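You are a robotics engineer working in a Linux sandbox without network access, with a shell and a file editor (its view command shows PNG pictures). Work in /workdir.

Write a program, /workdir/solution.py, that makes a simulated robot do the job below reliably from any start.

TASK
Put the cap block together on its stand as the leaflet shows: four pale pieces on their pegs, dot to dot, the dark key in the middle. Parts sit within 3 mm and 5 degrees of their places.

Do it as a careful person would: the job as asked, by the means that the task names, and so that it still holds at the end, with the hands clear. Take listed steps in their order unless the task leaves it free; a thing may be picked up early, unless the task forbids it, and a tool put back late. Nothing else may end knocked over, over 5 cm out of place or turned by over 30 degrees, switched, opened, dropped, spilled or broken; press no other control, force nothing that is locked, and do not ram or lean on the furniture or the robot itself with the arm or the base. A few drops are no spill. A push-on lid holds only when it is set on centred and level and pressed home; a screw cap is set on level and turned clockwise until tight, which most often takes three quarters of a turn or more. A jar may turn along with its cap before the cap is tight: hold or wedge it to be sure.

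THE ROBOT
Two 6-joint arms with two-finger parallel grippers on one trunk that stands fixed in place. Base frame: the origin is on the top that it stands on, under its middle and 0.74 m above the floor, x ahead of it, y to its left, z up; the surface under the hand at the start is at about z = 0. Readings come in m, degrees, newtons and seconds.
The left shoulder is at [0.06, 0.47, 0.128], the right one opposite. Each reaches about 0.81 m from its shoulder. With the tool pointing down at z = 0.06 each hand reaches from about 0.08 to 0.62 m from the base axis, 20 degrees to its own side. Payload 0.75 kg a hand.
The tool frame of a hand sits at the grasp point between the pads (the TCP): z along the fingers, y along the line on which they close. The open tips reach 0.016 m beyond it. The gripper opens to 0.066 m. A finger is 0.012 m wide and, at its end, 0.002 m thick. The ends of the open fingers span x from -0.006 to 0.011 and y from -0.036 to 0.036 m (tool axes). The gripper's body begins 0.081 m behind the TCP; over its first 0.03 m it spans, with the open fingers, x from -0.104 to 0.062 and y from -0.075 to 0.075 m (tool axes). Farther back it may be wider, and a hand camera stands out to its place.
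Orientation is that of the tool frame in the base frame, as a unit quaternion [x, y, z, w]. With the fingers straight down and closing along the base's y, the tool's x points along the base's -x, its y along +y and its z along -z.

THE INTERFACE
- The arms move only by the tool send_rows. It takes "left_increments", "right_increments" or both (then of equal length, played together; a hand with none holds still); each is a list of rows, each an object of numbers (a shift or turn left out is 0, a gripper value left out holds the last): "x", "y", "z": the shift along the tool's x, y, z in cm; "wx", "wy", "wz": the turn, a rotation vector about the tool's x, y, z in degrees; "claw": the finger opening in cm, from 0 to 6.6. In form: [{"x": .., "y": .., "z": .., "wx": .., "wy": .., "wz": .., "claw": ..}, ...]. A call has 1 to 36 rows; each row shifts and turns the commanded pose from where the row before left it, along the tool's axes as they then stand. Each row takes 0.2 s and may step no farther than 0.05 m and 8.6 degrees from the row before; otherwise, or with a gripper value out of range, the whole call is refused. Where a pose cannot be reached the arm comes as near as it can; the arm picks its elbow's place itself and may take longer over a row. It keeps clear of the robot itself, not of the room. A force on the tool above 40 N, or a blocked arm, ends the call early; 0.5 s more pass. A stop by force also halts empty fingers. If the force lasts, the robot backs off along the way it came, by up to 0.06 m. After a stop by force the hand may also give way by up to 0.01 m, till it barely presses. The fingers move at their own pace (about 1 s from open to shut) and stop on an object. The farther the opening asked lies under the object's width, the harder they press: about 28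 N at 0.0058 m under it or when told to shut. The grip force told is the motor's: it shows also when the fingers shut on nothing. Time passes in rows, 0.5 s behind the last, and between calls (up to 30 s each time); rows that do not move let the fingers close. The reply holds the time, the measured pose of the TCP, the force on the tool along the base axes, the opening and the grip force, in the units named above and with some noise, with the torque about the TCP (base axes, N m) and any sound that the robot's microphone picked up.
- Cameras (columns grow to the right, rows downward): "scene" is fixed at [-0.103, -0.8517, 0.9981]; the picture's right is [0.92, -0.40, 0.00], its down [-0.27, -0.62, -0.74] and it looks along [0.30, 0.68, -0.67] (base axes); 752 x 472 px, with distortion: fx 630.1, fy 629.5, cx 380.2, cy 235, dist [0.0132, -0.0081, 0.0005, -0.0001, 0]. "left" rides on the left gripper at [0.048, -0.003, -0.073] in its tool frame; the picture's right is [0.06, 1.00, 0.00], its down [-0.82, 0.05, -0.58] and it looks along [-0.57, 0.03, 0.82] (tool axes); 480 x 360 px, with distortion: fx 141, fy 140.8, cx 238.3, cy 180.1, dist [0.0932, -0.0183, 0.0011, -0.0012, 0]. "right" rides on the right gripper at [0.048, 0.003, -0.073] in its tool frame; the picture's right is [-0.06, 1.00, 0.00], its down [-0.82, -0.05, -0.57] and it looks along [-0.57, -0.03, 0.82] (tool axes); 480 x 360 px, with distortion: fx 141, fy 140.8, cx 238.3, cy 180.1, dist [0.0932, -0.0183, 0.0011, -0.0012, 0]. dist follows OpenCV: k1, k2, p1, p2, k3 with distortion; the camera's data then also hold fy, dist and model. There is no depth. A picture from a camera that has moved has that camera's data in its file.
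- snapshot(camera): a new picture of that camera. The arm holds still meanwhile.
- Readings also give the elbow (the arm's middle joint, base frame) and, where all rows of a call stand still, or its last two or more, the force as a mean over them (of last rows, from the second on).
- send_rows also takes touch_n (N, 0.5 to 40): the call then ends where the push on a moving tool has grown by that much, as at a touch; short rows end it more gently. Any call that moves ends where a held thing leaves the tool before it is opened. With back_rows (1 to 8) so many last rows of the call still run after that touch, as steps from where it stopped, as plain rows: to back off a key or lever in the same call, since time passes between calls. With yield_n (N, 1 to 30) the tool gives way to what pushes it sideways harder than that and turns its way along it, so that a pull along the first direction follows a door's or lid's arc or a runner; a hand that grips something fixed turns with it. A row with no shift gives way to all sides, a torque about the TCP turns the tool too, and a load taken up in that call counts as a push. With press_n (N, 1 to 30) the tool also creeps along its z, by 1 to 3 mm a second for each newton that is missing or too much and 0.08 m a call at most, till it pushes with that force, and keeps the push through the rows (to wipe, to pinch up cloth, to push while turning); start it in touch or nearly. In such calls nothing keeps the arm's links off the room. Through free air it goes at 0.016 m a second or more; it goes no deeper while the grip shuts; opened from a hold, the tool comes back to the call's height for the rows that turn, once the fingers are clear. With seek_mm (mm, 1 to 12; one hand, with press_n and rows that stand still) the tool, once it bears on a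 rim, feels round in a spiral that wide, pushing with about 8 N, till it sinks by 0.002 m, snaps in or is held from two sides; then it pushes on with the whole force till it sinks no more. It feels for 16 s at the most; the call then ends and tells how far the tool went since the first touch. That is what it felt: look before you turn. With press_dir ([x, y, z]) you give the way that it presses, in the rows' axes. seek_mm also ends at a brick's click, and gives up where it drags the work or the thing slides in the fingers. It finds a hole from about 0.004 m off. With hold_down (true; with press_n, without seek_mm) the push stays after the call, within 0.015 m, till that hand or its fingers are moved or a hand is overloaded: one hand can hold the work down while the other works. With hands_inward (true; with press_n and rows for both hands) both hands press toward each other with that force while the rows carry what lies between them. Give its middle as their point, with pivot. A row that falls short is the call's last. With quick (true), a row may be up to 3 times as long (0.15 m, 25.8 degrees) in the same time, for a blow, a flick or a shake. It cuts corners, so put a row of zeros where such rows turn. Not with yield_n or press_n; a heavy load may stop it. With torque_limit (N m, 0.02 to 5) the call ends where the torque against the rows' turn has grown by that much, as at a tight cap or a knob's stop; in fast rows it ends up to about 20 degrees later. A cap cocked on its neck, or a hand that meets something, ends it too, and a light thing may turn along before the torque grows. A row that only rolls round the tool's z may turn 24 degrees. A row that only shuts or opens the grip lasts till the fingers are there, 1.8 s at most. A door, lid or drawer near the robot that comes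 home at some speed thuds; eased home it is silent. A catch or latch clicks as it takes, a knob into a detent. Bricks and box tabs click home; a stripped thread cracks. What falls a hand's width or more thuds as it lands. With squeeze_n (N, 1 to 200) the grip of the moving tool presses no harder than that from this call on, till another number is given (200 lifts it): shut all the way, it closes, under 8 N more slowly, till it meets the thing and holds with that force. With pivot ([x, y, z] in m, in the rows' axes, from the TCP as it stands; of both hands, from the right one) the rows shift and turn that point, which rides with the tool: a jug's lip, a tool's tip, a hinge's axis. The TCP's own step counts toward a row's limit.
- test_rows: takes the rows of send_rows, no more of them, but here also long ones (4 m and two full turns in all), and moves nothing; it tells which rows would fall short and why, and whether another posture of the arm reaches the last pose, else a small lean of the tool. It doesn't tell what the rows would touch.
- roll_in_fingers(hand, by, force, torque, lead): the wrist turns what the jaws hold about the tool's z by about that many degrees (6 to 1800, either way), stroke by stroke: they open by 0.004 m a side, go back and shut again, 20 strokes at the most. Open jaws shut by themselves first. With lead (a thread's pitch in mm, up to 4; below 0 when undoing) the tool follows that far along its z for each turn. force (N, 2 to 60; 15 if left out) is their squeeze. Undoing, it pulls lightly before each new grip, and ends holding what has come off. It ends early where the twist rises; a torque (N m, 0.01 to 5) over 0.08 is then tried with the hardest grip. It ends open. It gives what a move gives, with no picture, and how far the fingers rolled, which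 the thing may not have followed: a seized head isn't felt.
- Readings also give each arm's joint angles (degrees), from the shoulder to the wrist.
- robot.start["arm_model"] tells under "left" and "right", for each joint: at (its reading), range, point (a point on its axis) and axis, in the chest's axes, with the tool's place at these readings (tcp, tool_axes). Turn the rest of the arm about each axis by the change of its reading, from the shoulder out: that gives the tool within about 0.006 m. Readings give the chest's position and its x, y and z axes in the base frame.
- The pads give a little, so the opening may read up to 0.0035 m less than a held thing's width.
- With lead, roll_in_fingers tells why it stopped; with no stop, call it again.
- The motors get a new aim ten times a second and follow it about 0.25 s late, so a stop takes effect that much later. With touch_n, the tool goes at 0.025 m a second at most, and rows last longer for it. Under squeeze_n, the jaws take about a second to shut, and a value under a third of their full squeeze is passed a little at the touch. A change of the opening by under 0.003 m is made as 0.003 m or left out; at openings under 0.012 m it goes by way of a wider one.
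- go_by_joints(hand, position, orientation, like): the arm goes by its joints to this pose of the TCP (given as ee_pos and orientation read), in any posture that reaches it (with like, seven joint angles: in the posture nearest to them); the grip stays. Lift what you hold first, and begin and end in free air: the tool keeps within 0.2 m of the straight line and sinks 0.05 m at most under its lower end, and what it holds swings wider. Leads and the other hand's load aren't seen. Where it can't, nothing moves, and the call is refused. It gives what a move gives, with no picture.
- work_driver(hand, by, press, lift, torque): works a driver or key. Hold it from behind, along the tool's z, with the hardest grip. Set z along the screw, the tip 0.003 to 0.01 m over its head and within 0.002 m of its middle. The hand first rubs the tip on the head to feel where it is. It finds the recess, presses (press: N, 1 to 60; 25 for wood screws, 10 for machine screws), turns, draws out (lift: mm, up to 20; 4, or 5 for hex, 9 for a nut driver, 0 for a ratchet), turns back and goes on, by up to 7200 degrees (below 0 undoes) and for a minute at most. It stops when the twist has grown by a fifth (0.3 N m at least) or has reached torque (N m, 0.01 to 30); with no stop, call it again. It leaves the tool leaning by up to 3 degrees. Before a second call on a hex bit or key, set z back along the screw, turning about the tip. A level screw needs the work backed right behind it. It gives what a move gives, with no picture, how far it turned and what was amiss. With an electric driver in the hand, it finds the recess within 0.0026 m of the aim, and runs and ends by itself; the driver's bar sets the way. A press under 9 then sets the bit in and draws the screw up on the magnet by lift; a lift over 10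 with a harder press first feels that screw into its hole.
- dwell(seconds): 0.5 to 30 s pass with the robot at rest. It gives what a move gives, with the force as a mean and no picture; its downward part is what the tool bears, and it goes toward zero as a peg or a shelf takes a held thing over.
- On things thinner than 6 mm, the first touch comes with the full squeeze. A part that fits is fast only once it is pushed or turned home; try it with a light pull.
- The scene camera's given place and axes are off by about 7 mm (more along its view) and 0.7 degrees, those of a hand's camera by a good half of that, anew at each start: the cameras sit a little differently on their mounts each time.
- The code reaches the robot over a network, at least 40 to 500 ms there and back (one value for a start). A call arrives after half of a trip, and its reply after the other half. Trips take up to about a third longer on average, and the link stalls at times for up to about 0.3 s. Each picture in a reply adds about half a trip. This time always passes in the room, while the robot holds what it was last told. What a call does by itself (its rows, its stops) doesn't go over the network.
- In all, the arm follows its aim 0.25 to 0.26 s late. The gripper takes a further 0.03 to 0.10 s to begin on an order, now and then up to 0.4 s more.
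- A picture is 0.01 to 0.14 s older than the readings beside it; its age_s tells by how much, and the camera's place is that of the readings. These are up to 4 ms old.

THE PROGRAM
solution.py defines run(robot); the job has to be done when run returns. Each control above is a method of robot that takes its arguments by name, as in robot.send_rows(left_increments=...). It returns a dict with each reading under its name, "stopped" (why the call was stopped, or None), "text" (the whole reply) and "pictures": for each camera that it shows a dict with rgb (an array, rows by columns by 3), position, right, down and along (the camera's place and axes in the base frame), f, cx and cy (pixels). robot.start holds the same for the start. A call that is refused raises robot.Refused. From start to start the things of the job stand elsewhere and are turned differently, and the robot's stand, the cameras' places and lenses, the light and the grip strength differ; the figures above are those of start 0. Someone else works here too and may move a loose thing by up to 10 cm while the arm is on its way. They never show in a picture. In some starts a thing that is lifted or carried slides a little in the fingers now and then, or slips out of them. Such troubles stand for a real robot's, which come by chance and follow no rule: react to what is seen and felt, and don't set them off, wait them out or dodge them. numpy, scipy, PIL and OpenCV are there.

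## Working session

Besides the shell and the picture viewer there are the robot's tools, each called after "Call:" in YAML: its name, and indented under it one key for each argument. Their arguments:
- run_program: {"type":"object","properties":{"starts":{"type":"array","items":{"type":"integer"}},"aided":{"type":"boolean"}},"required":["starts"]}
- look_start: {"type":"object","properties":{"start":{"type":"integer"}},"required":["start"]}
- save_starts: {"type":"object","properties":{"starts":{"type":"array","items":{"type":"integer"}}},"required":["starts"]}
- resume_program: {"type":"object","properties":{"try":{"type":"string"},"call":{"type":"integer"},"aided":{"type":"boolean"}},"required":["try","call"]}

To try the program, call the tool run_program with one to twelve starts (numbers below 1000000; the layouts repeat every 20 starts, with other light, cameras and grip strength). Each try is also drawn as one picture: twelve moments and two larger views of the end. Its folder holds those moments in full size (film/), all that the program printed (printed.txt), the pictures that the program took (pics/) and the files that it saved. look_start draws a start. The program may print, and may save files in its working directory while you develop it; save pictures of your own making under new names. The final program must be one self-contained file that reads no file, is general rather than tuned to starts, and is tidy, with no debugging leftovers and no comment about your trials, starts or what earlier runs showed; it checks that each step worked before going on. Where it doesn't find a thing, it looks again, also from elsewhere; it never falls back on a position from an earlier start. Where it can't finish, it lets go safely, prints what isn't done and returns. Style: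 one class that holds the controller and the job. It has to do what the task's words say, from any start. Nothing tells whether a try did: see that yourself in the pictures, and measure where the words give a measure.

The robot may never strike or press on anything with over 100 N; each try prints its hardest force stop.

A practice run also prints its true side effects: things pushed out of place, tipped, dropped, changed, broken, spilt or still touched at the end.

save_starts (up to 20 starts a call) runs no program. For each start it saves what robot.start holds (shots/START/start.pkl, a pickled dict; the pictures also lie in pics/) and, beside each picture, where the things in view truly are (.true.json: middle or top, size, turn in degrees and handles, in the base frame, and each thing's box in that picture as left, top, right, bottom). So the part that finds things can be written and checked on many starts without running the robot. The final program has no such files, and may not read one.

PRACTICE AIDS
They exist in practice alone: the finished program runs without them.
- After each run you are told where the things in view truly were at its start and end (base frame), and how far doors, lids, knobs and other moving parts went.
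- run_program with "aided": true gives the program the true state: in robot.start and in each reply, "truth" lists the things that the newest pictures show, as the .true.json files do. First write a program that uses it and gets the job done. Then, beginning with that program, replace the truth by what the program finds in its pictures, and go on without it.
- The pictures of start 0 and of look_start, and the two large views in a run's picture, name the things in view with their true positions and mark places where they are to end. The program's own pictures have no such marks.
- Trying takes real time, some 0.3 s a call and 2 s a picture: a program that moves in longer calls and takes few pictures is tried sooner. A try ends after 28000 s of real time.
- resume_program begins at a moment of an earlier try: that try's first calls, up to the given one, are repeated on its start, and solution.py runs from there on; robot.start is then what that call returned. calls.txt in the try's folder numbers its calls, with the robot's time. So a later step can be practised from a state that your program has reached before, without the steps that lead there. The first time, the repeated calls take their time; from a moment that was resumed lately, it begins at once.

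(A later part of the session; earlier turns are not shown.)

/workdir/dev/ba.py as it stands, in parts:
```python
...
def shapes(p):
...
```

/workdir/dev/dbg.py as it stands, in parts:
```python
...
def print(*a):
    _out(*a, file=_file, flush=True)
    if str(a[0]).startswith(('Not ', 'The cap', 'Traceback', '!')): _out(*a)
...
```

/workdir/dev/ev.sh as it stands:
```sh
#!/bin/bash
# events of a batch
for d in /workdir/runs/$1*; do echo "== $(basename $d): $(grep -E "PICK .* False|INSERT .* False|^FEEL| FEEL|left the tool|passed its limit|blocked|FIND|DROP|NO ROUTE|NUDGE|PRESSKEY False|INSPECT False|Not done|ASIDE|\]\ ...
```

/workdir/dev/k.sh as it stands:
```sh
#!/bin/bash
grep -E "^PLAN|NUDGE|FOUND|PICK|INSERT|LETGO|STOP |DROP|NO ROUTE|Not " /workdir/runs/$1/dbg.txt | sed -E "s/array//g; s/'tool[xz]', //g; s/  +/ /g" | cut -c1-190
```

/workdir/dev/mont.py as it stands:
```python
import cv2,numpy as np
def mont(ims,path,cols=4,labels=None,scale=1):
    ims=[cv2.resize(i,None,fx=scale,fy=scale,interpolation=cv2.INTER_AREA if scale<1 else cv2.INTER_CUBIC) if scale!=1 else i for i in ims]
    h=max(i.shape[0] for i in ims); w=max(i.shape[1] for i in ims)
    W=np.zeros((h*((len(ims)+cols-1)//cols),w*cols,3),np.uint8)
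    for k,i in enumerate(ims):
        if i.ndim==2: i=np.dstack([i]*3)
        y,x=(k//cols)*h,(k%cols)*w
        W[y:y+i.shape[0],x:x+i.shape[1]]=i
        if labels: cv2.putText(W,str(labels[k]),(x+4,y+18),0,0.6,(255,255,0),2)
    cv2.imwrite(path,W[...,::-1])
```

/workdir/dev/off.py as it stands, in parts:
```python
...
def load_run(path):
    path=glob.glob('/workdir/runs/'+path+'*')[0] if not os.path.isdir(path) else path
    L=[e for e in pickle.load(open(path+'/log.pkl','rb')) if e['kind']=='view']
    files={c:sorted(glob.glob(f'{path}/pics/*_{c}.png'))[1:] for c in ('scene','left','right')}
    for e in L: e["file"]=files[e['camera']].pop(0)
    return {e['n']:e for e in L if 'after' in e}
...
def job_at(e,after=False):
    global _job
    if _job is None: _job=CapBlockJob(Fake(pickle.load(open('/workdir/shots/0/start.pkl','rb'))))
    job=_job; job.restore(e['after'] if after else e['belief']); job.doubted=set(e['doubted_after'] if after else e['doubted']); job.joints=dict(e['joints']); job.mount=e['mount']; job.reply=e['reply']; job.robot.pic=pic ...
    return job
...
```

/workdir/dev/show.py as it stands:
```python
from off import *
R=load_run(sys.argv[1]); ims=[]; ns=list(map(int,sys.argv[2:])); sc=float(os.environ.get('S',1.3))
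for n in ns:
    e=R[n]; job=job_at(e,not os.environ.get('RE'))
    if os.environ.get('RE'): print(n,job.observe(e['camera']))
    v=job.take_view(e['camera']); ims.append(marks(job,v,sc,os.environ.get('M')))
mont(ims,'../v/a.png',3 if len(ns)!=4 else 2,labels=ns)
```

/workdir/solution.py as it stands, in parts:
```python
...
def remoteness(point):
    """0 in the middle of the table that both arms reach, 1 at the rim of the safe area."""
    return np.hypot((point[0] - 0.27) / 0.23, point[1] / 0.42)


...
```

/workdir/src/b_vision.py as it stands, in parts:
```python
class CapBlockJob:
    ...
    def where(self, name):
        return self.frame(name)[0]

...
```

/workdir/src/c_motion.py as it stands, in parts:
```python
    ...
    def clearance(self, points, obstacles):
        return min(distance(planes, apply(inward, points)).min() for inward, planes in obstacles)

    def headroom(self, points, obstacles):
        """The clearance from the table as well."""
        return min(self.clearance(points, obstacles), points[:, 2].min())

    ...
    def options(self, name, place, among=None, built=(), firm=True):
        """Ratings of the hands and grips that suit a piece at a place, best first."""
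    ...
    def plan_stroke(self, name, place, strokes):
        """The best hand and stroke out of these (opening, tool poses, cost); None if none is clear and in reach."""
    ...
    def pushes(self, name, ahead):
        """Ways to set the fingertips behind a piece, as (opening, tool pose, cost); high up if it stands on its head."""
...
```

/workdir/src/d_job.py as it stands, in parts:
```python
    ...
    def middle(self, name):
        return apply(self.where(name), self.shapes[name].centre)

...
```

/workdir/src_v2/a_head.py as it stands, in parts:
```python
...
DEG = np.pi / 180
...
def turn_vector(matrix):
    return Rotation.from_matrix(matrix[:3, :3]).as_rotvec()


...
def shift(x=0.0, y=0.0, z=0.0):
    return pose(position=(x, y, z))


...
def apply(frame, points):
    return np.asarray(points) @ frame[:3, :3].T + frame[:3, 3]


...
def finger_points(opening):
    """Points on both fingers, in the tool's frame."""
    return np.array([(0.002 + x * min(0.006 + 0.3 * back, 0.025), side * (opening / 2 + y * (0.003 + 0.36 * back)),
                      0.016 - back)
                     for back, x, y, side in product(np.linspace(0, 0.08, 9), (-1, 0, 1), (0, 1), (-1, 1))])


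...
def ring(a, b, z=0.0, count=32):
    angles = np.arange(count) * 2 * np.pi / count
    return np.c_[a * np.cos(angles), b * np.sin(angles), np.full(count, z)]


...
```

```bash
cd /workdir; dev/ev.sh 022; for r in 102 110 120; do echo "=== $r"; dev/k.sh 022_start$r | tail -32; done
```

```text
== 022_start102:  FIND stand; FIND nape; FIND black; feel-nape; via-green; LEFT THE TOOL; DROP green; FIND green; via-green; LEFT THE TOOL; FIND green; via-green; LEFT THE TOOL; FIND green; DROP green; FIND green; INSERT black False; DROP black; FIND black; NUDGE black; Not done: there is no way to take hold of the black.;
== 022_start105:  FIND stand; DROP brow; FIND brow; feel-brow; DROP nape; FIND nape; feel-green; via-black; DROP black; FIND black; NUDGE black; FIND black; NUDGE black; FIND black; NUDGE black; FIND black; NUDGE black; FIND black; NUDGE black; FIND black; NUDGE black; FIND black; NUDGE black; FIND black; NUDGE black; FIND black; NUDGE black; FIND black; NUDGE black; FIND black; NUDGE key; via-key;
== 022_start109:  feel-nape; via-green; PICK green False; via-black; feel-black; DROP key; FIND key; NUDGE key; FIND key; NUDGE key; FIND key; via-key;
== 022_start110:  feel-nape; via-green; LEFT THE TOOL; FIND green; via-green; DROP green; FIND green; NUDGE green; FIND green; NUDGE green; PASSED ITS LIMIT; FIND green; NUDGE green; FIND green; NUDGE green; FIND green; NUDGE green; FIND green; NUDGE green; FIND green; NUDGE green; FIND green; NUDGE green; FIND green; NUDGE green; FIND green; NUDGE green; FIND green; NUDGE green; FIND green; NUDGE green; FIND green; NUDGE green; FIND green; NUDGE green; FIND green; NUDGE green; FIND green; NUDGE green; FIND green; NUDGE green; PASSED ITS LIMIT; FIND green; NUDGE green; FIND green; NUDGE green; FIND green; NUDGE green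; FIND green; NUDGE green; FIND green; NUDGE green; FIND green; Not done: the block doesn't come together.;
== 022_start116:  FIND green; FIND black; LEFT THE TOOL; FIND nape; PICK nape False; FIND nape; feel-green; via-black; DROP black; FIND black; via-black; LEFT THE TOOL; PICK black False; FIND black;
== 022_start117:  PICK nape False; DROP nape; FIND nape; feel-green; via-black; via-key; DROP key; FIND key; via-key; DROP key; FIND key; NUDGE key; FIND key; NUDGE key; FIND key; NUDGE key; FIND key; via-key;
== 022_start118:  FIND brow; feel-brow; feel-nape; via-black*2; DROP black; FIND black; NUDGE black; FIND black; NUDGE black; FIND black; NUDGE black; FIND black; LEFT THE TOOL; FIND black; PICK black False; via-key; DROP key; FIND key; PICK key False;
== 022_start120:  FIND stand; via-green; via-black; DROP black; FIND black; NUDGE black; FIND black; DROP key; FIND key; NUDGE key; FIND key; NUDGE key; FIND key; NUDGE key; FIND key; NUDGE key; FIND key; NUDGE key; FIND key; NUDGE key; FIND key; NUDGE key; FIND key; NUDGE key; FIND key; NUDGE key; FIND key; NUDGE key; FIND key; NUDGE key; FIND key; NUDGE key; FIND key; NUDGE key; FIND key; NUDGE key; FIND key; NUDGE key; FIND key; NUDGE key; FIND key; NUDGE key; FIND key; NUDGE key; FIND key; NUDGE key; FIND key; NUDGE key; Not done: the block doesn't come together.;
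=== 102
 STOP stopped in row 13 (right hand): the held thing left the tool; the commanded pose is now the measured one
! DROP green side [ 313.55 -144.17 116.56] [-0.49 -0.15 0.86]
 FOUND green side [ 314.22 -111.6 42.96] [0. 0. 1.] TRUTH [('side ', ([ 314., -113., 43.])), ('side ', ([249., 357., 43.]))]
PLAN green side [ 314.22 -111.6 42.96] ('right', ([ 0., 0., -1.]), ([ 1., -0., 0.]), 'at', ([ 0. , 51.32, 50. ]), (([ 0.39, -0.04, 0. ]), ([ 0., 0., 90.])))
PICK green side True
 STOP stopped in row 14 (right hand): the held thing left the tool; the commanded pose is now the measured one
 FOUND green side [306.94 -71.65 42.89] [0. 0. 1.] TRUTH [('side ', ([308., -74., 43.])), ('side ', ([249., 357., 43.]))]
PLAN green side [306.94 -71.65 42.89] ('right', ([-0.13, 0. , -0.99]), ([-0.99, 0. , 0.13]), 'at', ([ 0. , 51.32, 50. ]), (([ 0.34, -0.08, 0. ]), ([ 0., 0., 45.])))
PICK green side True
 STOP stopped in row 7 (right hand): the held thing left the tool; the commanded pose is now the measured one
 FOUND green side [299.03 -30.03 42.88] [0. 0. 1.] TRUTH [('side ', ([301., -31., 43.])), ('side ', ([249., 357., 43.]))]
PLAN green side [299.03 -30.03 42.88] ('left', ([ 0., 0., -1.]), ([ 1., -0., 0.]), 'at', ([ 0. , 51.32, 50. ]), False)
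PICK green side True
! DROP green side [250.49 18.43 225.38] [ 0.23 -0.5 0.83]
 FOUND green side [378.44 153.16 42.98] [ 0. -0. 1.] TRUTH [('side ', ([383., 150., 43.])), ('side ', ([249., 357., 43.]))]
PLAN green side [378.44 153.16 42.98] ('left', ([ 0., 0., -1.]), ([-1., 0., 0.]), 'at', ([ 0. , 51.32, 50. ]), False)
PICK green side True
INSERT green side True
LETGO green side blk [-0.27 -0. -0.02] [ 0.06 0.13 -0.05] misfit 0.39
PLAN black side [240.61 357.58 43.02] ('left', ([ 0., 0., -1.]), ([-1., 0., 0.]), 'at', ([ 0. , -51.32, 50. ]), False)
PICK black side True
INSERT black side False
LETGO black side blk [ -7.26 -139.52 -49.77] [ 0. 0.06 -1.54] misfit 150.63
PLAN black side [ 179.71 -121.46 43. ] ('right', ([ 0., 0., -1.]), ([ 1., -0., 0.]), 'at', ([ 0. , -51.32, 50. ]), False)
PICK black side True
! DROP black side [186.06 -79.12 117.6 ] [0.24 0.49 0.84]
 FOUND black side [226.65 -48.32 42.92] [0. 0. 1.] TRUTH [('side ', ([185., 122., 93.])), ('side ', ([227., -50., 43.]))]
PLAN black side [226.65 -48.32 42.92] None
NUDGE black side [226.65 -48.32 42.92] [0. 0. 1.]
PLANPUSH black side None
Not done: there is no way to take hold of the black side.
Not in the block: black side, key.
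=== 110
 STOP stopped in row 15 (left hand): the force on the tool changed by as much as was asked; the commanded pose now l
 FOUND green side [ 72.57 242.39 25.9 ] [ 0. 1. -0.] TRUTH [('side ', ([ 78., 241., 27.])), ('side ', ([452., 313., 43.]))]
PLAN green side [ 72.57 242.39 25.9 ] None
NUDGE green side [ 72.57 242.39 25.9 ] [ 0. 1. -0.]
 STOP stopped in row 14 (left hand): the force on the tool changed by as much as was asked; the commanded pose now l
 FOUND green side [ 65.08 248.3 25.73] [0. 1. 0.] TRUTH [('side ', ([ 71., 247., 27.])), ('side ', ([452., 313., 43.]))]
PLAN green side [ 65.08 248.3 25.73] None
NUDGE green side [ 65.08 248.3 25.73] [0. 1. 0.]
 STOP stopped in row 15 (left hand): the force on the tool passed its limit at 45 N (the readings are from after the
 FOUND green side [ 57.36 251.68 26.07] [ 0.01 1. -0. ] TRUTH [('side ', ([ 64., 250., 27.])), ('side ', ([452., 313., 43.]))]
PLAN green side [ 57.36 251.68 26.07] None
NUDGE green side [ 57.36 251.68 26.07] [ 0.01 1. -0. ]
 STOP stopped in row 9 (left hand): the force on the tool changed by as much as was asked; the commanded pose now li
 FOUND green side [ 57.25 251.27 25.73] [0. 1. 0.] TRUTH [('side ', ([ 64., 250., 27.])), ('side ', ([452., 313., 43.]))]
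PLAN green side [ 57.25 251.27 25.73] None
NUDGE green side [ 57.25 251.27 25.73] [0. 1. 0.]
 STOP stopped in row 15 (left hand): the force on the tool changed by as much as was asked; the commanded pose now l
 FOUND green side [ 48.61 258.44 25.58] [-0. 1. 0.] TRUTH [('side ', ([ 55., 258., 27.])), ('side ', ([452., 313., 43.]))]
PLAN green side [ 48.61 258.44 25.58] None
NUDGE green side [ 48.61 258.44 25.58] [-0. 1. 0.]
 STOP stopped in row 16 (left hand): the force on the tool changed by as much as was asked; the commanded pose now l
 FOUND green side [ 42.32 259.68 25.97] [0.01 1. 0. ] TRUTH [('side ', ([ 49., 259., 27.])), ('side ', ([452., 313., 43.]))]
PLAN green side [ 42.32 259.68 25.97] None
NUDGE green side [ 42.32 259.68 25.97] [0.01 1. 0. ]
 STOP stopped in row 16 (left hand): the force on the tool changed by as much as was asked; the commanded pose now l
 FOUND green side [ 37.7 259.15 25.82] [-0. 1. 0.] TRUTH [('side ', ([ 45., 259., 27.])), ('side ', ([452., 313., 43.]))]
PLAN green side [ 37.7 259.15 25.82] None
NUDGE green side [ 37.7 259.15 25.82] [-0. 1. 0.]
 STOP stopped in row 16 (left hand): the force on the tool changed by as much as was asked; the commanded pose now l
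 FOUND green side [ 32.69 259.27 25.72] [0.01 1. 0. ] TRUTH [('side ', ([ 40., 258., 27.])), ('side ', ([452., 313., 43.]))]
Not done: the block doesn't come together.
Not in the block: green side, black side, key.
=== 120
 FOUND key [600.34 246.34 24.42] [ 0.01 -1. 0. ] TRUTH [('block', ([592., 242., 25.]))]
PLAN key [600.34 246.34 24.42] None
NUDGE key [600.34 246.34 24.42] [ 0.01 -1. 0. ]
 FOUND key [600.1 245.01 24.38] [ 0. -1. -0.01] TRUTH [('block', ([592., 242., 25.]))]
PLAN key [600.1 245.01 24.38] None
NUDGE key [600.1 245.01 24.38] [ 0. -1. -0.01]
 FOUND key [599.75 245.57 24.6 ] [-0.05 -1. -0.03] TRUTH [('block', ([592., 242., 25.]))]
PLAN key [599.75 245.57 24.6 ] None
NUDGE key [599.75 245.57 24.6 ] [-0.05 -1. -0.03]
 FOUND key [600.87 246.33 24.73] [-0.04 -1. -0.02] TRUTH [('block', ([592., 242., 25.]))]
PLAN key [600.87 246.33 24.73] None
NUDGE key [600.87 246.33 24.73] [-0.04 -1. -0.02]
 FOUND key [600.38 246.79 24.57] [-0.05 -1. -0.03] TRUTH [('block', ([592., 242., 25.]))]
PLAN key [600.38 246.79 24.57] None
NUDGE key [600.38 246.79 24.57] [-0.05 -1. -0.03]
 FOUND key [600.63 246.85 24.75] [-0.04 -1. -0.02] TRUTH [('block', ([592., 242., 25.]))]
PLAN key [600.63 246.85 24.75] None
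NUDGE key [600.63 246.85 24.75] [-0.04 -1. -0.02]
 FOUND key [599.87 244.69 24.15] [-0. -1. -0.] TRUTH [('block', ([592., 242., 25.]))]
PLAN key [599.87 244.69 24.15] None
NUDGE key [599.87 244.69 24.15] [-0. -1. -0.]
 FOUND key [599.42 245.39 24.76] [-0.06 -1. -0.02] TRUTH [('block', ([592., 242., 25.]))]
PLAN key [599.42 245.39 24.76] None
NUDGE key [599.42 245.39 24.76] [-0.06 -1. -0.02]
 FOUND key [600.21 245.69 24.8 ] [-0.04 -1. -0.02] TRUTH [('block', ([592., 242., 25.]))]
PLAN key [600.21 245.69 24.8 ] None
NUDGE key [600.21 245.69 24.8 ] [-0.04 -1. -0.02]
 FOUND key [600.29 245.19 23.86] [-0. -1. -0.] TRUTH [('block', ([592., 242., 25.]))]
PLAN key [600.29 245.19 23.86] None
NUDGE key [600.29 245.19 23.86] [-0. -1. -0.]
Not done: the block doesn't come together.
Not in the block: key.
```

```bash
cd /workdir; tail -32 runs/022_start120/dbg.txt | grep -v 'refit\|keyev' | cut -c1-190; echo; tail -40 runs/022_start110/dbg.txt | grep -v 'refit\|keyev' | cut -c1-190|head -24; echo; grep -B62 'INSERT black side False' runs/022_start102/dbg.txt | grep -v 'refit\|keyev' | cut -c1-250 | tail -32
```

```text
  #431 t1073 drive l   at [553.52 232.23  92.84] miss [-1.23 -3.02 -1.7 ] [-0.17 -0.1  -0.22] F[ 3. -1.  2.]  
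FIND key
  route 9 top 0.248 cpu 0.2
  #432 t1078 drive l   at [580.07 254.96 250.01] miss [0.19 0.83 1.96] [-0.24  0.2  -0.18] F[-7.  3. -5.]  
  found key [600.39 244.57  24.46] [-77.63  58.68 -64.05] up [ 0.08 -1.   -0.01] None free
 #433 see left {'st': '0/3', 'na': '4/4'} ['ke']  
  route 3 top 0.234 cpu 0.0
  #434 t1082 drive l   at [586.53 249.99 203.36] miss [ 1.68 -1.07  0.16] [-0.26 -0.47 -0.02] F[10. -5.  4.]  
  found key [599.36 246.67  24.56] [-74.78  59.83 -61.2 ] up [ 0.01 -1.    0.01] None free
 #435 see left {'ke': '49/69'} ['ke']  
  route 9 top 0.193 cpu 0.1
  #436 t1089 drive l   at [532.58 177.9  145.03] miss [-1.48 -0.15  4.13] [-0.3  -0.37 -0.23] F[ 5. -4.  1.]  
 #437 see left {'ke': '69/73'} ['ke']  
  FOUND key [600.29 245.19  23.86] [-0. -1. -0.] TRUTH [('block', array([592., 242.,  25.]))]
PLAN key  [600.29 245.19  23.86] None
NUDGE key [600.29 245.19  23.86] [-0. -1. -0.]
  route 7 top 0.153 cpu 0.6
  #439 t1093 drive l   at [554.85 237.31  97.02] miss [0.59 1.95 4.88] [ 0.05 -0.36 -0.01] F[ 1. -0.  2.]  
 #440 see left {'ke': '55/77'} [] ('DOUBT', {'key'}) 
  #441 t1098 drive l   at [552.63 234.84  92.02] miss [-1.63 -0.52 -0.12] [ 0.07  0.21 -0.09] F[-2.  0.  2.]  
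Not done: the block doesn't come together.
  route 22 top 0.309 cpu 0.3
  #442 t1104 drive l   at [278.43 467.92 302.92] miss [-1.57 -2.08  2.92] [-0.01 -1.24  0.14] F[ 4. -0.  2.]  
Not in the block: key.
END brow blk [0.33 0.38 0.59] [ 0.09 -0.12  0.17]
END nape blk [-0.35 -0.14 -0.1 ] [-0.02  0.1   0.2 ]
END green side blk [0.51 0.22 0.27] [-0.1   0.02 -0.06]
END black side blk [ 0.31 -0.67  0.12] [-0.05 -0.08 -0.22]
END key blk [211.7  210.18 -25.87] [-74.67  60.52 -59.95]
END stand [344.94  26.39  49.75] [-0.01 -0.05 -0.13] cpu 272 calls 442

  route 9 top 0.196 cpu 0.1
  #476 t982 drive l   at [-48.84 302.42 141.67] miss [-2.13  0.26 -0.88] [ 0.29 -0.19  0.13] F[ 0. -1.  1.]  
 #477 see left {'st': '8/24', 'br': '33/40', 'gr': '123/123'} ['br', 'gr']  
  FOUND green side [ 37.7  259.15  25.82] [-0.  1.  0.] TRUTH [('side ', array([ 45., 259.,  27.])), ('side ', array([452., 313.,  43.]))]
PLAN green side  [ 37.7  259.15  25.82] None
NUDGE green side [ 37.7  259.15  25.82] [-0.  1.  0.]
  route 6 top 0.156 cpu 0.3
  #479 t986 drive l   at [  7.75 294.17  95.21] miss [ 1.23  0.36 -0.62] [ 0.2  -0.37  0.35] F[ 0. -1.  1.]  
 #480 see left {'st': '13/13', 'br': '3/3', 'gr': '126/126'} ['gr']  
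  #481 t988 drive l   at [  5.76 293.64  95.23] miss [-0.61 -0.06 -0.6 ] [-0.1   0.09 -0.36] F[ 0. -1. -0.]  
 #482 see left {'st': '12/13', 'br': '4/4', 'gr': '122/123'} ['gr']  
  #483 fingers left 0.0 0.0 23.9
  #484 t992 drive l   at [  9.83 290.08  75.9 ] miss [-0.13  0.37  0.02] [-0.02  0.19 -0.01] F[0. 1. 2.]  
  STOP stopped in row 16 (left hand): the force on the tool changed by as much as was asked; the commanded pose now l
  #486 t996 drive l T at [ -4.09 303.89  65.4 ] miss [  8.12 -10.58  30.09] [-1.31  0.35  0.11] F[-1. -1. -3.] STOPPED 
  #487 t999 drive l   at [-15.66 318.59 135.25] miss [ 0.29 -0.18  2.49] [-0.66  0.43  0.25] F[-1. -2. -2.]  
  #488 fingers left 0.066 0.066 0.1
FIND green side
  route 8 top 0.247 cpu 0.1
  #489 t1004 drive l   at [ 34.65 227.56 244.59] miss [ 0.16 -1.73 -2.41] [ 0.62 -0.36 -0.24] F[ 0.  3. -3.]  
  found green side [ 32.97 258.48  26.2 ] [85.83 31.62 32.03] up [0. 1. 0.] None free
 #490 see left {} ['gr']  
  route 3 top 0.233 cpu 0.0
  #491 t1008 drive l   at [ 33.23 260.35 207.16] miss [0.12 0.69 1.43] [-0.51  0.17  0.27] F[-0. -2.  1.]  

 #272 see left {'st': '16/24', 'br': '27/27', 'gr': '136/148', 'bl': '32/32'} ['bl', 'br', 'gr', 'st']  grip [ 2.15 51.35 48.31] [-0.04 -0.28 -0.33] w0.0517 green side blk [ 1.05  5.67 30.42] [-0.49  0.05  0.1 ]
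  #273 t665 drive l   at [181.65 122.55 119.68] miss [-1.42  0.24  0.56] [-0.01  0.18 -0.38] F[-1.  3. -2.]  green side blk [-1.56  1.26 21.57] [-0.01  0.18 -0.38]
  #274 t666 drive l   at [183.08 121.48 119.45] miss [ 0.01 -0.84  0.34] [-0.24 -0.17  0.08] F[-1.  3. -3.]  green side blk [ 0.13 -0.04 21.33] [-0.24 -0.17  0.08]
 #275 see left {'st': '10/21', 'br': '25/26', 'gr': '137/143', 'bl': '26/27'} ['bl', 'br', 'gr']  grip [ 2.14 51.35 48.35] [-0.01 -0.37 -0.32] w0.0517 green side blk [ 0.27 -0.17 21.31] [-0.39 -0.07  0.06]
  #276 t668 drive l T at [183.21 121.77 103.76] miss [ 0.12 -0.05 -0.4 ] [-0.05 -0.19 -0.04] F[ 1. -1. -0.]  green side blk [0.28 0.41 5.6 ] [-0.05 -0.19 -0.04]
  #277 t670 drive l T at [182.91 121.1   98.  ] miss [-0.2  -0.22  0.85] [ 0.06  0.27 -0.15] F[-1.  2.  7.]  green side blk [-0.43 -0.16 -0.14] [ 0.06  0.27 -0.15]
 #278 see left {'st': '22/32', 'br': '1/1', 'na': '3/3', 'gr': '116/122', 'bl': '20/20'} ['bl', 'gr', 'st']  grip [ 2.08 51.29 48.37] [-0.02 -0.53 -0.3 ] w0.0517 green side blk [-0.41 -0.19  0.25] [-0.12  0.36 -0.13]
INSERT green side True
  #279 t671 drive l T at [183.02 121.15  98.41] miss [ 0.08 -0.01 -0.01] [ 0.13  0.03 -0.04] F[-1.  3.  4.]  green side blk [-0.35 -0.08  0.25] [ 0.01  0.39 -0.17]
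  #280 fingers left 0.066 0.0658 0.0
  #281 t677 drive l   at [183.06 119.98 180.8 ] miss [ 0.33 -1.28  0.87] [ 0.11  0.13 -0.07] F[ 0. -1. -2.]  
 #282 see left {'st': '45/75', 'br': '47/48', 'na': '12/20', 'gr': '83/86', 'bl': '37/37', 'ke': '2/2'} ['bl', 'br', 'gr', 'st']  
LETGO green side blk [-0.27 -0.   -0.02] [ 0.06  0.13 -0.05] misfit 0.39
PLAN black side  [240.61 357.58  43.02] ('left', 'toolz', array([ 0.,  0., -1.]), 'toolx', array([-1.,  0.,  0.]), 'at', array([  0.  , -51.32,  50.  ]), False)
  route 20 top 0.179 cpu 0.2
  #284 t689 drive l   at [240.57 356.63 133.11] miss [-0.25 -0.34  3.11] [-0.71 -0.7   0.14] F[ 3. -2.  0.]  
 #285 see left {'st': '0/17', 'gr': '13/13', 'bl': '140/140', 'ke': '44/56'} ['bl', 'ke']  
  #286 t692 drive l   at [239.82 358.59 108.86] miss [-1.18  1.54 -1.1 ] [ 0.27  0.28 -0.29] F[ 0. -1.  3.]  
 #287 see left {'bl': '148/148', 'ke': '62/68'} ['bl', 'ke']  
  #288 t694 drive l   at [242.37 357.42  81.94] miss [ 1.35  0.37 -0.01] [0.34 0.16 0.18] F[0. 0. 2.]  
 #289 see left {'bl': '169/169', 'ke': '39/42'} ['bl', 'ke']  
  #290 t696 drive l   at [242.01 356.44  50.03] miss [ 0.99 -0.62  0.06] [ 0.12 -0.11  0.19] F[0. 0. 3.]  
 #291 see left {'bl': '206/207', 'ke': '21/22'} ['bl', 'ke']  
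  #292 fingers left 0 0.0506 25.5
 #293 see left {'bl': '206/209', 'ke': '20/20'} ['bl', 'ke']  grip [ -0.32 -50.47  49.04] [-0.66  0.05  0.18] w0.0506 
  #294 t701 drive l   at [240.58 356.39  80.16] miss [-0.62  0.07  1.11] [-0.53 -0.14  0.05] F[ 1. -1. -5.]  
 #295 see left {'bl': '207/208', 'ke': '29/32'} ['bl', 'ke']  grip [ -0.34 -50.48  49.06] [-0.67 -0.03  0.18] w0.0506 
PICK black side True
  route 22 top 0.221 cpu 6.3
  #298 t725 drive l   at [180.62  -1.78 125.67] miss [ -1.9    0.81 -13.19] [ 1.47  0.51 -0.32] F[ 1. -8. -2.]  black side blk [ -2.32 -19.9   26.79] [ 1.48  0.49 -0.32]
 #299 see left {'bl': '64/130'} ['bl']  grip [ -2.49 -47.96  57.76] [-5.91 -6.19  1.81] w0.0488 black side blk [ -6.39 -17.22  18.3 ] [ 6.53  6.68 -1.92]
INSERT black side False
```

```bash
cd /workdir; for r in 105 117 118 109; do echo == $r; grep -E 'NUDGE|PLANPUSH|STOP |FOUND|DROP' runs/022_start$r/dbg.txt | sed -E 's/array//g; s/TRUTH.*//' | cut -c1-150 | tail -36; done
```

```text
== 105
! DROP nape [ 286.17 -280.82   93.51] [-0.49  0.27  0.83]
  FOUND nape [ 255.01 -279.33   42.88] [-0. -0.  1.] 
  STOP stopped in row 3 (right hand): it sank and bears again, or is held from two sides; the commanded pose is now t
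! DROP black side [ 275.87 -157.72  133.85] [ 0.01 -0.    1.  ]
  FOUND black side [ 294.47 -242.     19.9 ] [-0.16  0.95 -0.29] 
NUDGE black side [ 294.47 -242.     19.9 ] [-0.16  0.95 -0.29]
PLANPUSH black side ('right', 0, ([ 0.3 ,  0.18, -0.94]), ([ 213.28, -168.53,   24.98]), ([ 262.77, -218.03,   24.98]))
  FOUND black side [ 311.59 -250.57   19.54] [-0.15  0.95 -0.28] 
NUDGE black side [ 311.59 -250.57   19.54] [-0.15  0.95 -0.28]
PLANPUSH black side ('right', 0, ([-0.34,  0.1 , -0.94]), ([ 379.  , -144.74,   24.98]), ([ 359.  , -179.38,   24.98]))
  FOUND black side [ 297.83 -270.52   19.34] [-0.15  0.95 -0.29] 
NUDGE black side [ 297.83 -270.52   19.34] [-0.15  0.95 -0.29]
PLANPUSH black side ('right', 0.024, ([ 0.09, -0.  , -1.  ]), ([ 184.44, -270.52,   25.94]), ([ 224.44, -270.52,   25.94]))
  FOUND black side [ 323.08 -261.26   19.25] [-0.15  0.95 -0.28] 
NUDGE black side [ 323.08 -261.26   19.25] [-0.15  0.95 -0.28]
PLANPUSH black side ('right', 0.024, ([ 0.09, -0.  , -1.  ]), ([ 213.69, -261.26,   25.94]), ([ 253.69, -261.26,   25.94]))
  FOUND black side [ 325.04 -259.82   19.12] [-0.15  0.95 -0.28] 
NUDGE black side [ 325.04 -259.82   19.12] [-0.15  0.95 -0.28]
PLANPUSH black side ('right', 0.024, ([-0.06, -0.06, -1.  ]), ([ 402.39, -182.46,   25.94]), ([ 374.11, -210.75,   25.94]))
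  FOUND black side [ 310.97 -281.28   19.44] [-0.15  0.95 -0.28] 
NUDGE black side [ 310.97 -281.28   19.44] [-0.15  0.95 -0.28]
PLANPUSH black side ('right', 0.024, ([ 0.09, -0.  , -1.  ]), ([ 233.57, -281.28,   25.94]), ([ 273.57, -281.28,   25.94]))
  FOUND black side [ 322.95 -281.36   19.43] [-0.15  0.95 -0.28] 
NUDGE black side [ 322.95 -281.36   19.43] [-0.15  0.95 -0.28]
  STOP stopped in row 19 (right hand): the force on the tool changed by as much as was asked; the commanded pose now 
  FOUND black side [ 318.1  -282.26   19.38] [-0.15  0.95 -0.28] 
NUDGE black side [ 318.1  -282.26   19.38] [-0.15  0.95 -0.28]
  STOP stopped in row 20 (right hand): the force on the tool changed by as much as was asked; the commanded pose now 
  FOUND black side [ 316.17 -286.97   19.54] [-0.15  0.95 -0.28] 
NUDGE black side [ 316.17 -286.97   19.54] [-0.15  0.95 -0.28]
  STOP stopped in row 20 (right hand): the force on the tool changed by as much as was asked; the commanded pose now 
  FOUND black side [ 311.61 -288.93   19.73] [-0.15  0.95 -0.28] 
NUDGE black side [ 311.61 -288.93   19.73] [-0.15  0.95 -0.28]
  FOUND black side [ 269.76 -282.17   42.95] [-0.  0.  1.] 
NUDGE key [354.07 197.76  39.17] [ 0.01 -0.02 -1.  ]
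PLANPUSH key ('left', 0.024, ([-0.17, -0.3 , -0.94]), ([380.81, 244.06,  85.04]), ([330.81, 157.46,  85.04]))
== 117
! DROP nape [ 335.44 -115.32  130.71] [ 0.01 -0.02  1.  ]
  FOUND nape [ 347.57 -113.86  102.26] [-0.25 -0.08  0.96] 
  STOP stopped in row 3 (right hand): it sank and bears again, or is held from two sides; the commanded pose is now t
! DROP key [420.06 351.74  73.05] [0. 0. 1.]
  FOUND key [421.3  358.52  43.65] [0. 0. 1.] 
! DROP key [286.31 -40.45 248.05] [0.49 0.3  0.82]
  FOUND key [240.98 177.57  24.02] [-0. -1. -0.] 
NUDGE key [240.98 177.57  24.02] [-0. -1. -0.]
  FOUND key [237.8  173.98  23.76] [ 0.01 -1.    0.  ] 
NUDGE key [237.8  173.98  23.76] [ 0.01 -1.    0.  ]
  FOUND key [232.45 169.51  23.97] [ 0. -1. -0.] 
NUDGE key [232.45 169.51  23.97] [ 0. -1. -0.]
  FOUND key [265.68 199.2   43.68] [-0.  0.  1.] 
== 118
  FOUND brow [104.16 159.94  43.39] [-0.  0.  1.] 
  STOP stopped in row 3 (left hand): it sank and bears again, or is held from two sides; the commanded pose is now th
! DROP black side [194.96 -75.91 214.79] [-0.11 -0.6   0.79]
  FOUND black side [ 402.72 -240.06   26.22] [-0. -1. -0.] 
NUDGE black side [ 402.72 -240.06   26.22] [-0. -1. -0.]
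PLANPUSH black side ('right', 0, ([ 0.25, -0.24, -0.94]), ([ 454.67, -139.15,   24.98]), ([ 434.67, -173.79,   24.98]))
  FOUND black side [ 392.98 -258.93   26.47] [-0. -1. -0.] 
NUDGE black side [ 392.98 -258.93   26.47] [-0. -1. -0.]
PLANPUSH black side ('right', 0.024, ([ 0.25, -0.24, -0.94]), ([ 446.93, -154.56,   24.98]), ([ 426.93, -189.2 ,   24.98]))
  FOUND black side [ 382.18 -282.01   26.35] [-0. -1. -0.] 
NUDGE black side [ 382.18 -282.01   26.35] [-0. -1. -0.]
  FOUND black side [ 426.26 -274.24   42.98] [-0.  0.  1.] 
  STOP stopped in row 22 (right hand): the held thing left the tool; the commanded pose is now the measured one
  FOUND black side [ 431.27 -219.51   42.98] [-0.  0.  1.] 
! DROP key [384.26  79.87  98.17] [-0.44 -0.3   0.85]
  FOUND key [391.7   60.44  43.68] [0. 0. 1.] 
== 109
  STOP stopped in row 3 (right hand): it sank and bears again, or is held from two sides; the commanded pose is now t
  STOP stopped in row 3 (right hand): it sank and bears again, or is held from two sides; the commanded pose is now t
! DROP key [341.69 105.14  75.35] [ 0.01 -0.01  1.  ]
  FOUND key [407.99  80.91  21.7 ] [-0.99  0.06  0.11] 
NUDGE key [407.99  80.91  21.7 ] [-0.99  0.06  0.11]
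PLANPUSH key ('left', 0.024, ([-0.17, -0.39, -0.91]), ([452.65,  14.38,  24.5 ]), ([417.65,  75.  ,  24.5 ]))
  FOUND key [384.7  136.67  21.92] [-1.    0.01  0.08] 
NUDGE key [384.7  136.67  21.92] [-1.    0.01  0.08]
PLANPUSH key ('left', 0.024, ([ 0.3 , -0.18, -0.94]), ([343.1 , 102.8 ,  24.98]), ([371.38, 131.09,  24.98]))
  FOUND key [403.41 154.05  22.13] [-0.99  0.02  0.11] 
```

```bash
cd /workdir/dev; export OMP_NUM_THREADS=1; python3 show.py 022_start120 433 435 437 440; cp ../v/a.png ../v/b.png; python3 show.py 022_start102 295 299; grep -A22 'INSERT black side False' ../runs/022_start102/dbg.txt | cut -c1-220;  grep -n -A3 '#29[678] ' ../runs/022_start102/calls.txt | head
```

```text
INSERT black side False
  route 7 top 0.142 cpu 0.1
  #300 t731 drive l   at [ 178.31 -115.33   87.83] miss [1.06 0.72 0.07] [ 0.26 -0.2  -0.03] F[-1.  9. -3.]  
 #301 see left {'st': '25/25', 'bl': '185/190'} ['bl', 'st']  grip [ -2.56 -47.95  57.84] [-5.9  -6.26  1.79] w0.0488 
  #302 t733 drive l   at [ 176.68 -115.48   57.97] miss [-0.5   0.55 -7.87] [0.37 0.46 0.2 ] F[  2. -11.  -2.]  
  #303 t734 drive l T at [ 176.64 -116.66   58.19] miss [-0.54 -0.62  4.35] [-0.29 -0.37  0.1 ] F[ 2. -9.  2.]  
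  #304 t735 drive l T at [ 176.87 -117.16   58.58] miss [ 0.23 -0.5   0.39] [ 0.01 -0.46  0.03] F[ 1. -9. -2.]  
  #305 fingers left 0.066 0.0656 0.0
  #306 t740 drive l   at [ 167.99 -110.27  135.13] miss [ 0.58 -1.07  4.8 ] [-0.71 -0.12  0.23] F[ 0. -6.  0.]  
  refit brow stand 12 27
 #307 see left {'st': '55/55', 'br': '17/27', 'bl': '136/136'} ['bl', 'br', 'st']  
LETGO black side blk [  -7.26 -139.52  -49.77] [ 0.    0.06 -1.54] misfit 150.63
PLAN black side  [ 179.71 -121.46   43.  ] ('right', 'toolz', array([ 0.,  0., -1.]), 'toolx', array([ 1., -0.,  0.]), 'at', array([  0.  , -51.32,  50.  ]), False)
  route 37 top 0.304 cpu 0.5
  #309 t752 drive l   at [276.6 469.5 306.5] miss [-3.4 -0.5  6.5] [ 0.12 -1.46 -0.13] F[ 3. -0.  2.]  
  route 23 top 0.299 cpu 0.3
  #311 t762 drive r   at [ 179.8  -121.7   127.42] miss [ 0.34 -0.83 -2.56] [-0.36 -0.23  0.01] F[-0. -0.  2.]  
  refit nape stand 19 38
 #312 see right {'st': '67/70', 'na': '21/38', 'gr': '0/5', 'bl': '140/140'} ['bl', 'na', 'st']  
  #313 t764 drive r   at [ 179.22 -119.4   109.77] miss [-0.64  1.55 -0.24] [-0.21  0.3  -0.17] F[0. 1. 3.]  
  refit nape False 12 22
 #314 see right {'st': '59/59', 'na': '11/24', 'bl': '153/153'} ['bl', 'st']  
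  #315 t766 drive r   at [ 180.71 -120.7    82.58] miss [0.79 0.25 0.57] [-0.3   0.09 -0.1 ] F[-0.  2.  1.]  
```

View /workdir/v/b.png

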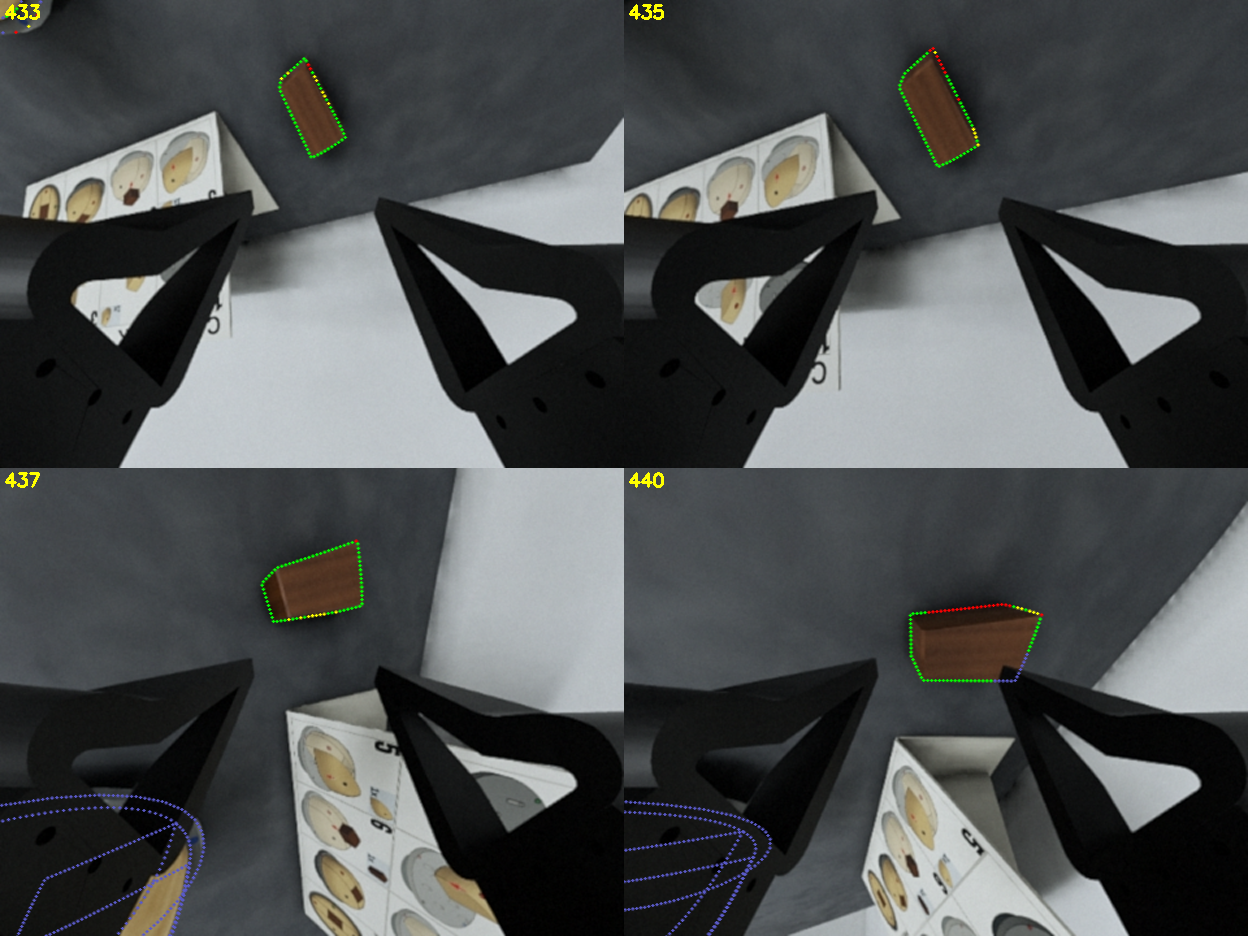

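View /workdir/v/a.png

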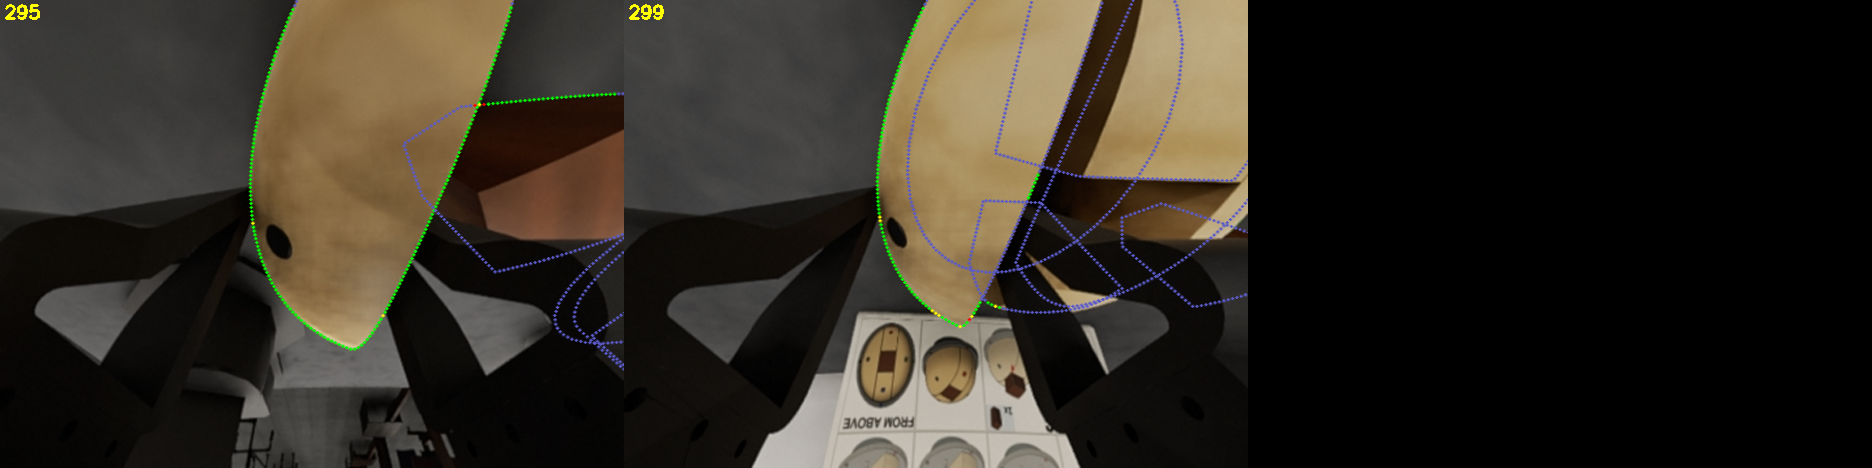

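```bash
cd /workdir/dev; export OMP_NUM_THREADS=1; cat > t25.py <<'E'
from off import *
R=load_run(sys.argv[1]); n=max(R) if len(sys.argv)<4 else int(sys.argv[3]); job=job_at(R[n],True); name=sys.argv[2]
self=job
shape, place, obstacles = self.shapes[name], self.where(name), self.obstacles(name)
skin=apply(place,shape.skin); print(job.middle(name), job.middle('stand'), turn_vector(place)/DEG, job.clearance(skin,obstacles), 'weak', len(job.options(name,place,firm=False)))
for length, ahead in product((0.04, 0.1), ring(1, 1, count=24)):
    steps, goal = np.linspace(0, length, int(length / 0.015) + 2), shift(*length * ahead) @ place
    rooms = [self.clearance(skin + ahead * step, obstacles) for step in steps]
    remote = remoteness(apply(goal, shape.centre))
    bad = (min(rooms) < min(rooms[0] - 0.004, 0.002), rooms[-1] < 0.005, remote > max(1, remoteness(self.middle(name))))
    if any(bad): continue
    P=list(self.pushes(name, ahead))
    stroke = self.plan_stroke(name, place, ((opening, [shift(*ahead * step) @ tool for step in steps], cost) for opening, tool, cost in P))
    print(length, ahead, np.round(rooms,3), bool(stroke), round(max(job.headroom(apply(t,np.r_[finger_points(o),job.body]),obstacles) for o,t,c in P),3), P[0][1][:3,3])
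E
python3 t25.py 022_start102 'black side'; python3 show.py 022_start102 $(grep ' see ' ../runs/022_start102/dbg.txt | tail -3 | sed -E 's/ #([0-9]+).*/\1/')
```

```text
[ 0.2266 -0.0483  0.0429] [0.1822 0.0701 0.0498] [ 0.0032 -0.0025 13.3812] 0.006795844222559008 weak 14
0.04 [1. 0. 0.] [0.007 0.01  0.013 0.015] True 0.008 [ 0.1172 -0.0483  0.025 ]
0.04 [0.9659 0.2588 0.    ] [0.007 0.006 0.006 0.005] True 0.01 [ 0.1248 -0.0756  0.025 ]
0.04 [-0.9659 -0.2588  0.    ] [0.007 0.007 0.008 0.008] True 0.01 [ 0.3324 -0.02    0.025 ]
0.04 [-0.866 -0.5    0.   ] [0.007 0.011 0.015 0.018] True 0.009 [0.318  0.0044 0.025 ]
0.04 [-0.7071 -0.7071  0.    ] [0.007 0.014 0.02  0.027] True 0.008 [0.3041 0.0291 0.025 ]
0.04 [-0.5   -0.866  0.   ] [0.007 0.016 0.025 0.036] False -0.007 [0.2694 0.0257 0.025 ]
0.04 [-0.2588 -0.9659  0.    ] [0.007 0.018 0.03  0.041] False -0.029 [0.2436 0.0149 0.025 ]
0.04 [-0. -1.  0.] [0.007 0.019 0.032 0.045] False -0.03 [0.2266 0.0052 0.025 ]
0.04 [ 0.2588 -0.9659  0.    ] [0.007 0.02  0.033 0.046] False -0.029 [ 0.2149 -0.0044  0.025 ]
0.04 [ 0.5   -0.866  0.   ] [0.007 0.02  0.031 0.044] False -0.03 [ 0.1999 -0.002   0.025 ]
0.04 [ 0.7071 -0.7071  0.    ] [0.007 0.017 0.029 0.04 ] False -0.031 [0.1775 0.0008 0.025 ]
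0.04 [ 0.866 -0.5    0.   ] [0.007 0.015 0.025 0.034] False -0.019 [ 0.1457 -0.0016  0.025 ]
0.04 [ 0.9659 -0.2588  0.    ] [0.007 0.013 0.019 0.025] False -0.001 [ 0.1209 -0.02    0.025 ]
0.1 [1. 0. 0.] [0.007 0.01  0.013 0.017 0.02  0.023 0.026 0.012] True 0.008 [ 0.1172 -0.0483  0.025 ]
0.1 [0.9659 0.2588 0.    ] [0.007 0.006 0.006 0.006 0.005 0.005 0.005 0.007] True 0.01 [ 0.1248 -0.0756  0.025 ]
0.1 [-0.9659 -0.2588  0.    ] [0.007 0.007 0.008 0.008 0.008 0.009 0.009 0.009] True 0.01 [ 0.3324 -0.02    0.025 ]
0.1 [-0.866 -0.5    0.   ] [0.007 0.011 0.015 0.019 0.023 0.027 0.031 0.034] True 0.009 [0.318  0.0044 0.025 ]
0.1 [-0.7071 -0.7071  0.    ] [0.007 0.014 0.022 0.029 0.036 0.043 0.051 0.058] True 0.008 [0.3041 0.0291 0.025 ]
0.1 [-0.5   -0.866  0.   ] [0.007 0.017 0.026 0.037 0.048 0.057 0.068 0.079] False -0.007 [0.2694 0.0257 0.025 ]
0.1 [-0.2588 -0.9659  0.    ] [0.007 0.019 0.032 0.043 0.057 0.068 0.081 0.093] False -0.029 [0.2436 0.0149 0.025 ]
0.1 [-0. -1.  0.] [0.007 0.02  0.033 0.048 0.062 0.075 0.088 0.102] False -0.03 [0.2266 0.0052 0.025 ]
0.1 [ 0.2588 -0.9659  0.    ] [0.007 0.021 0.035 0.049 0.063 0.077 0.085 0.081] False -0.029 [ 0.2149 -0.0044  0.025 ]
0.1 [ 0.5   -0.866  0.   ] [0.007 0.02  0.033 0.047 0.061 0.073 0.065 0.057] False -0.03 [ 0.1999 -0.002   0.025 ]
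0.1 [ 0.7071 -0.7071  0.    ] [0.007 0.018 0.031 0.042 0.055 0.059 0.048 0.038] False -0.031 [0.1775 0.0008 0.025 ]
0.1 [ 0.866 -0.5    0.   ] [0.007 0.016 0.026 0.036 0.045 0.048 0.036 0.023] False -0.019 [ 0.1457 -0.0016  0.025 ]
0.1 [ 0.9659 -0.2588  0.    ] [0.007 0.013 0.02  0.026 0.033 0.04  0.028 0.014] False -0.001 [ 0.1209 -0.02    0.025 ]
```

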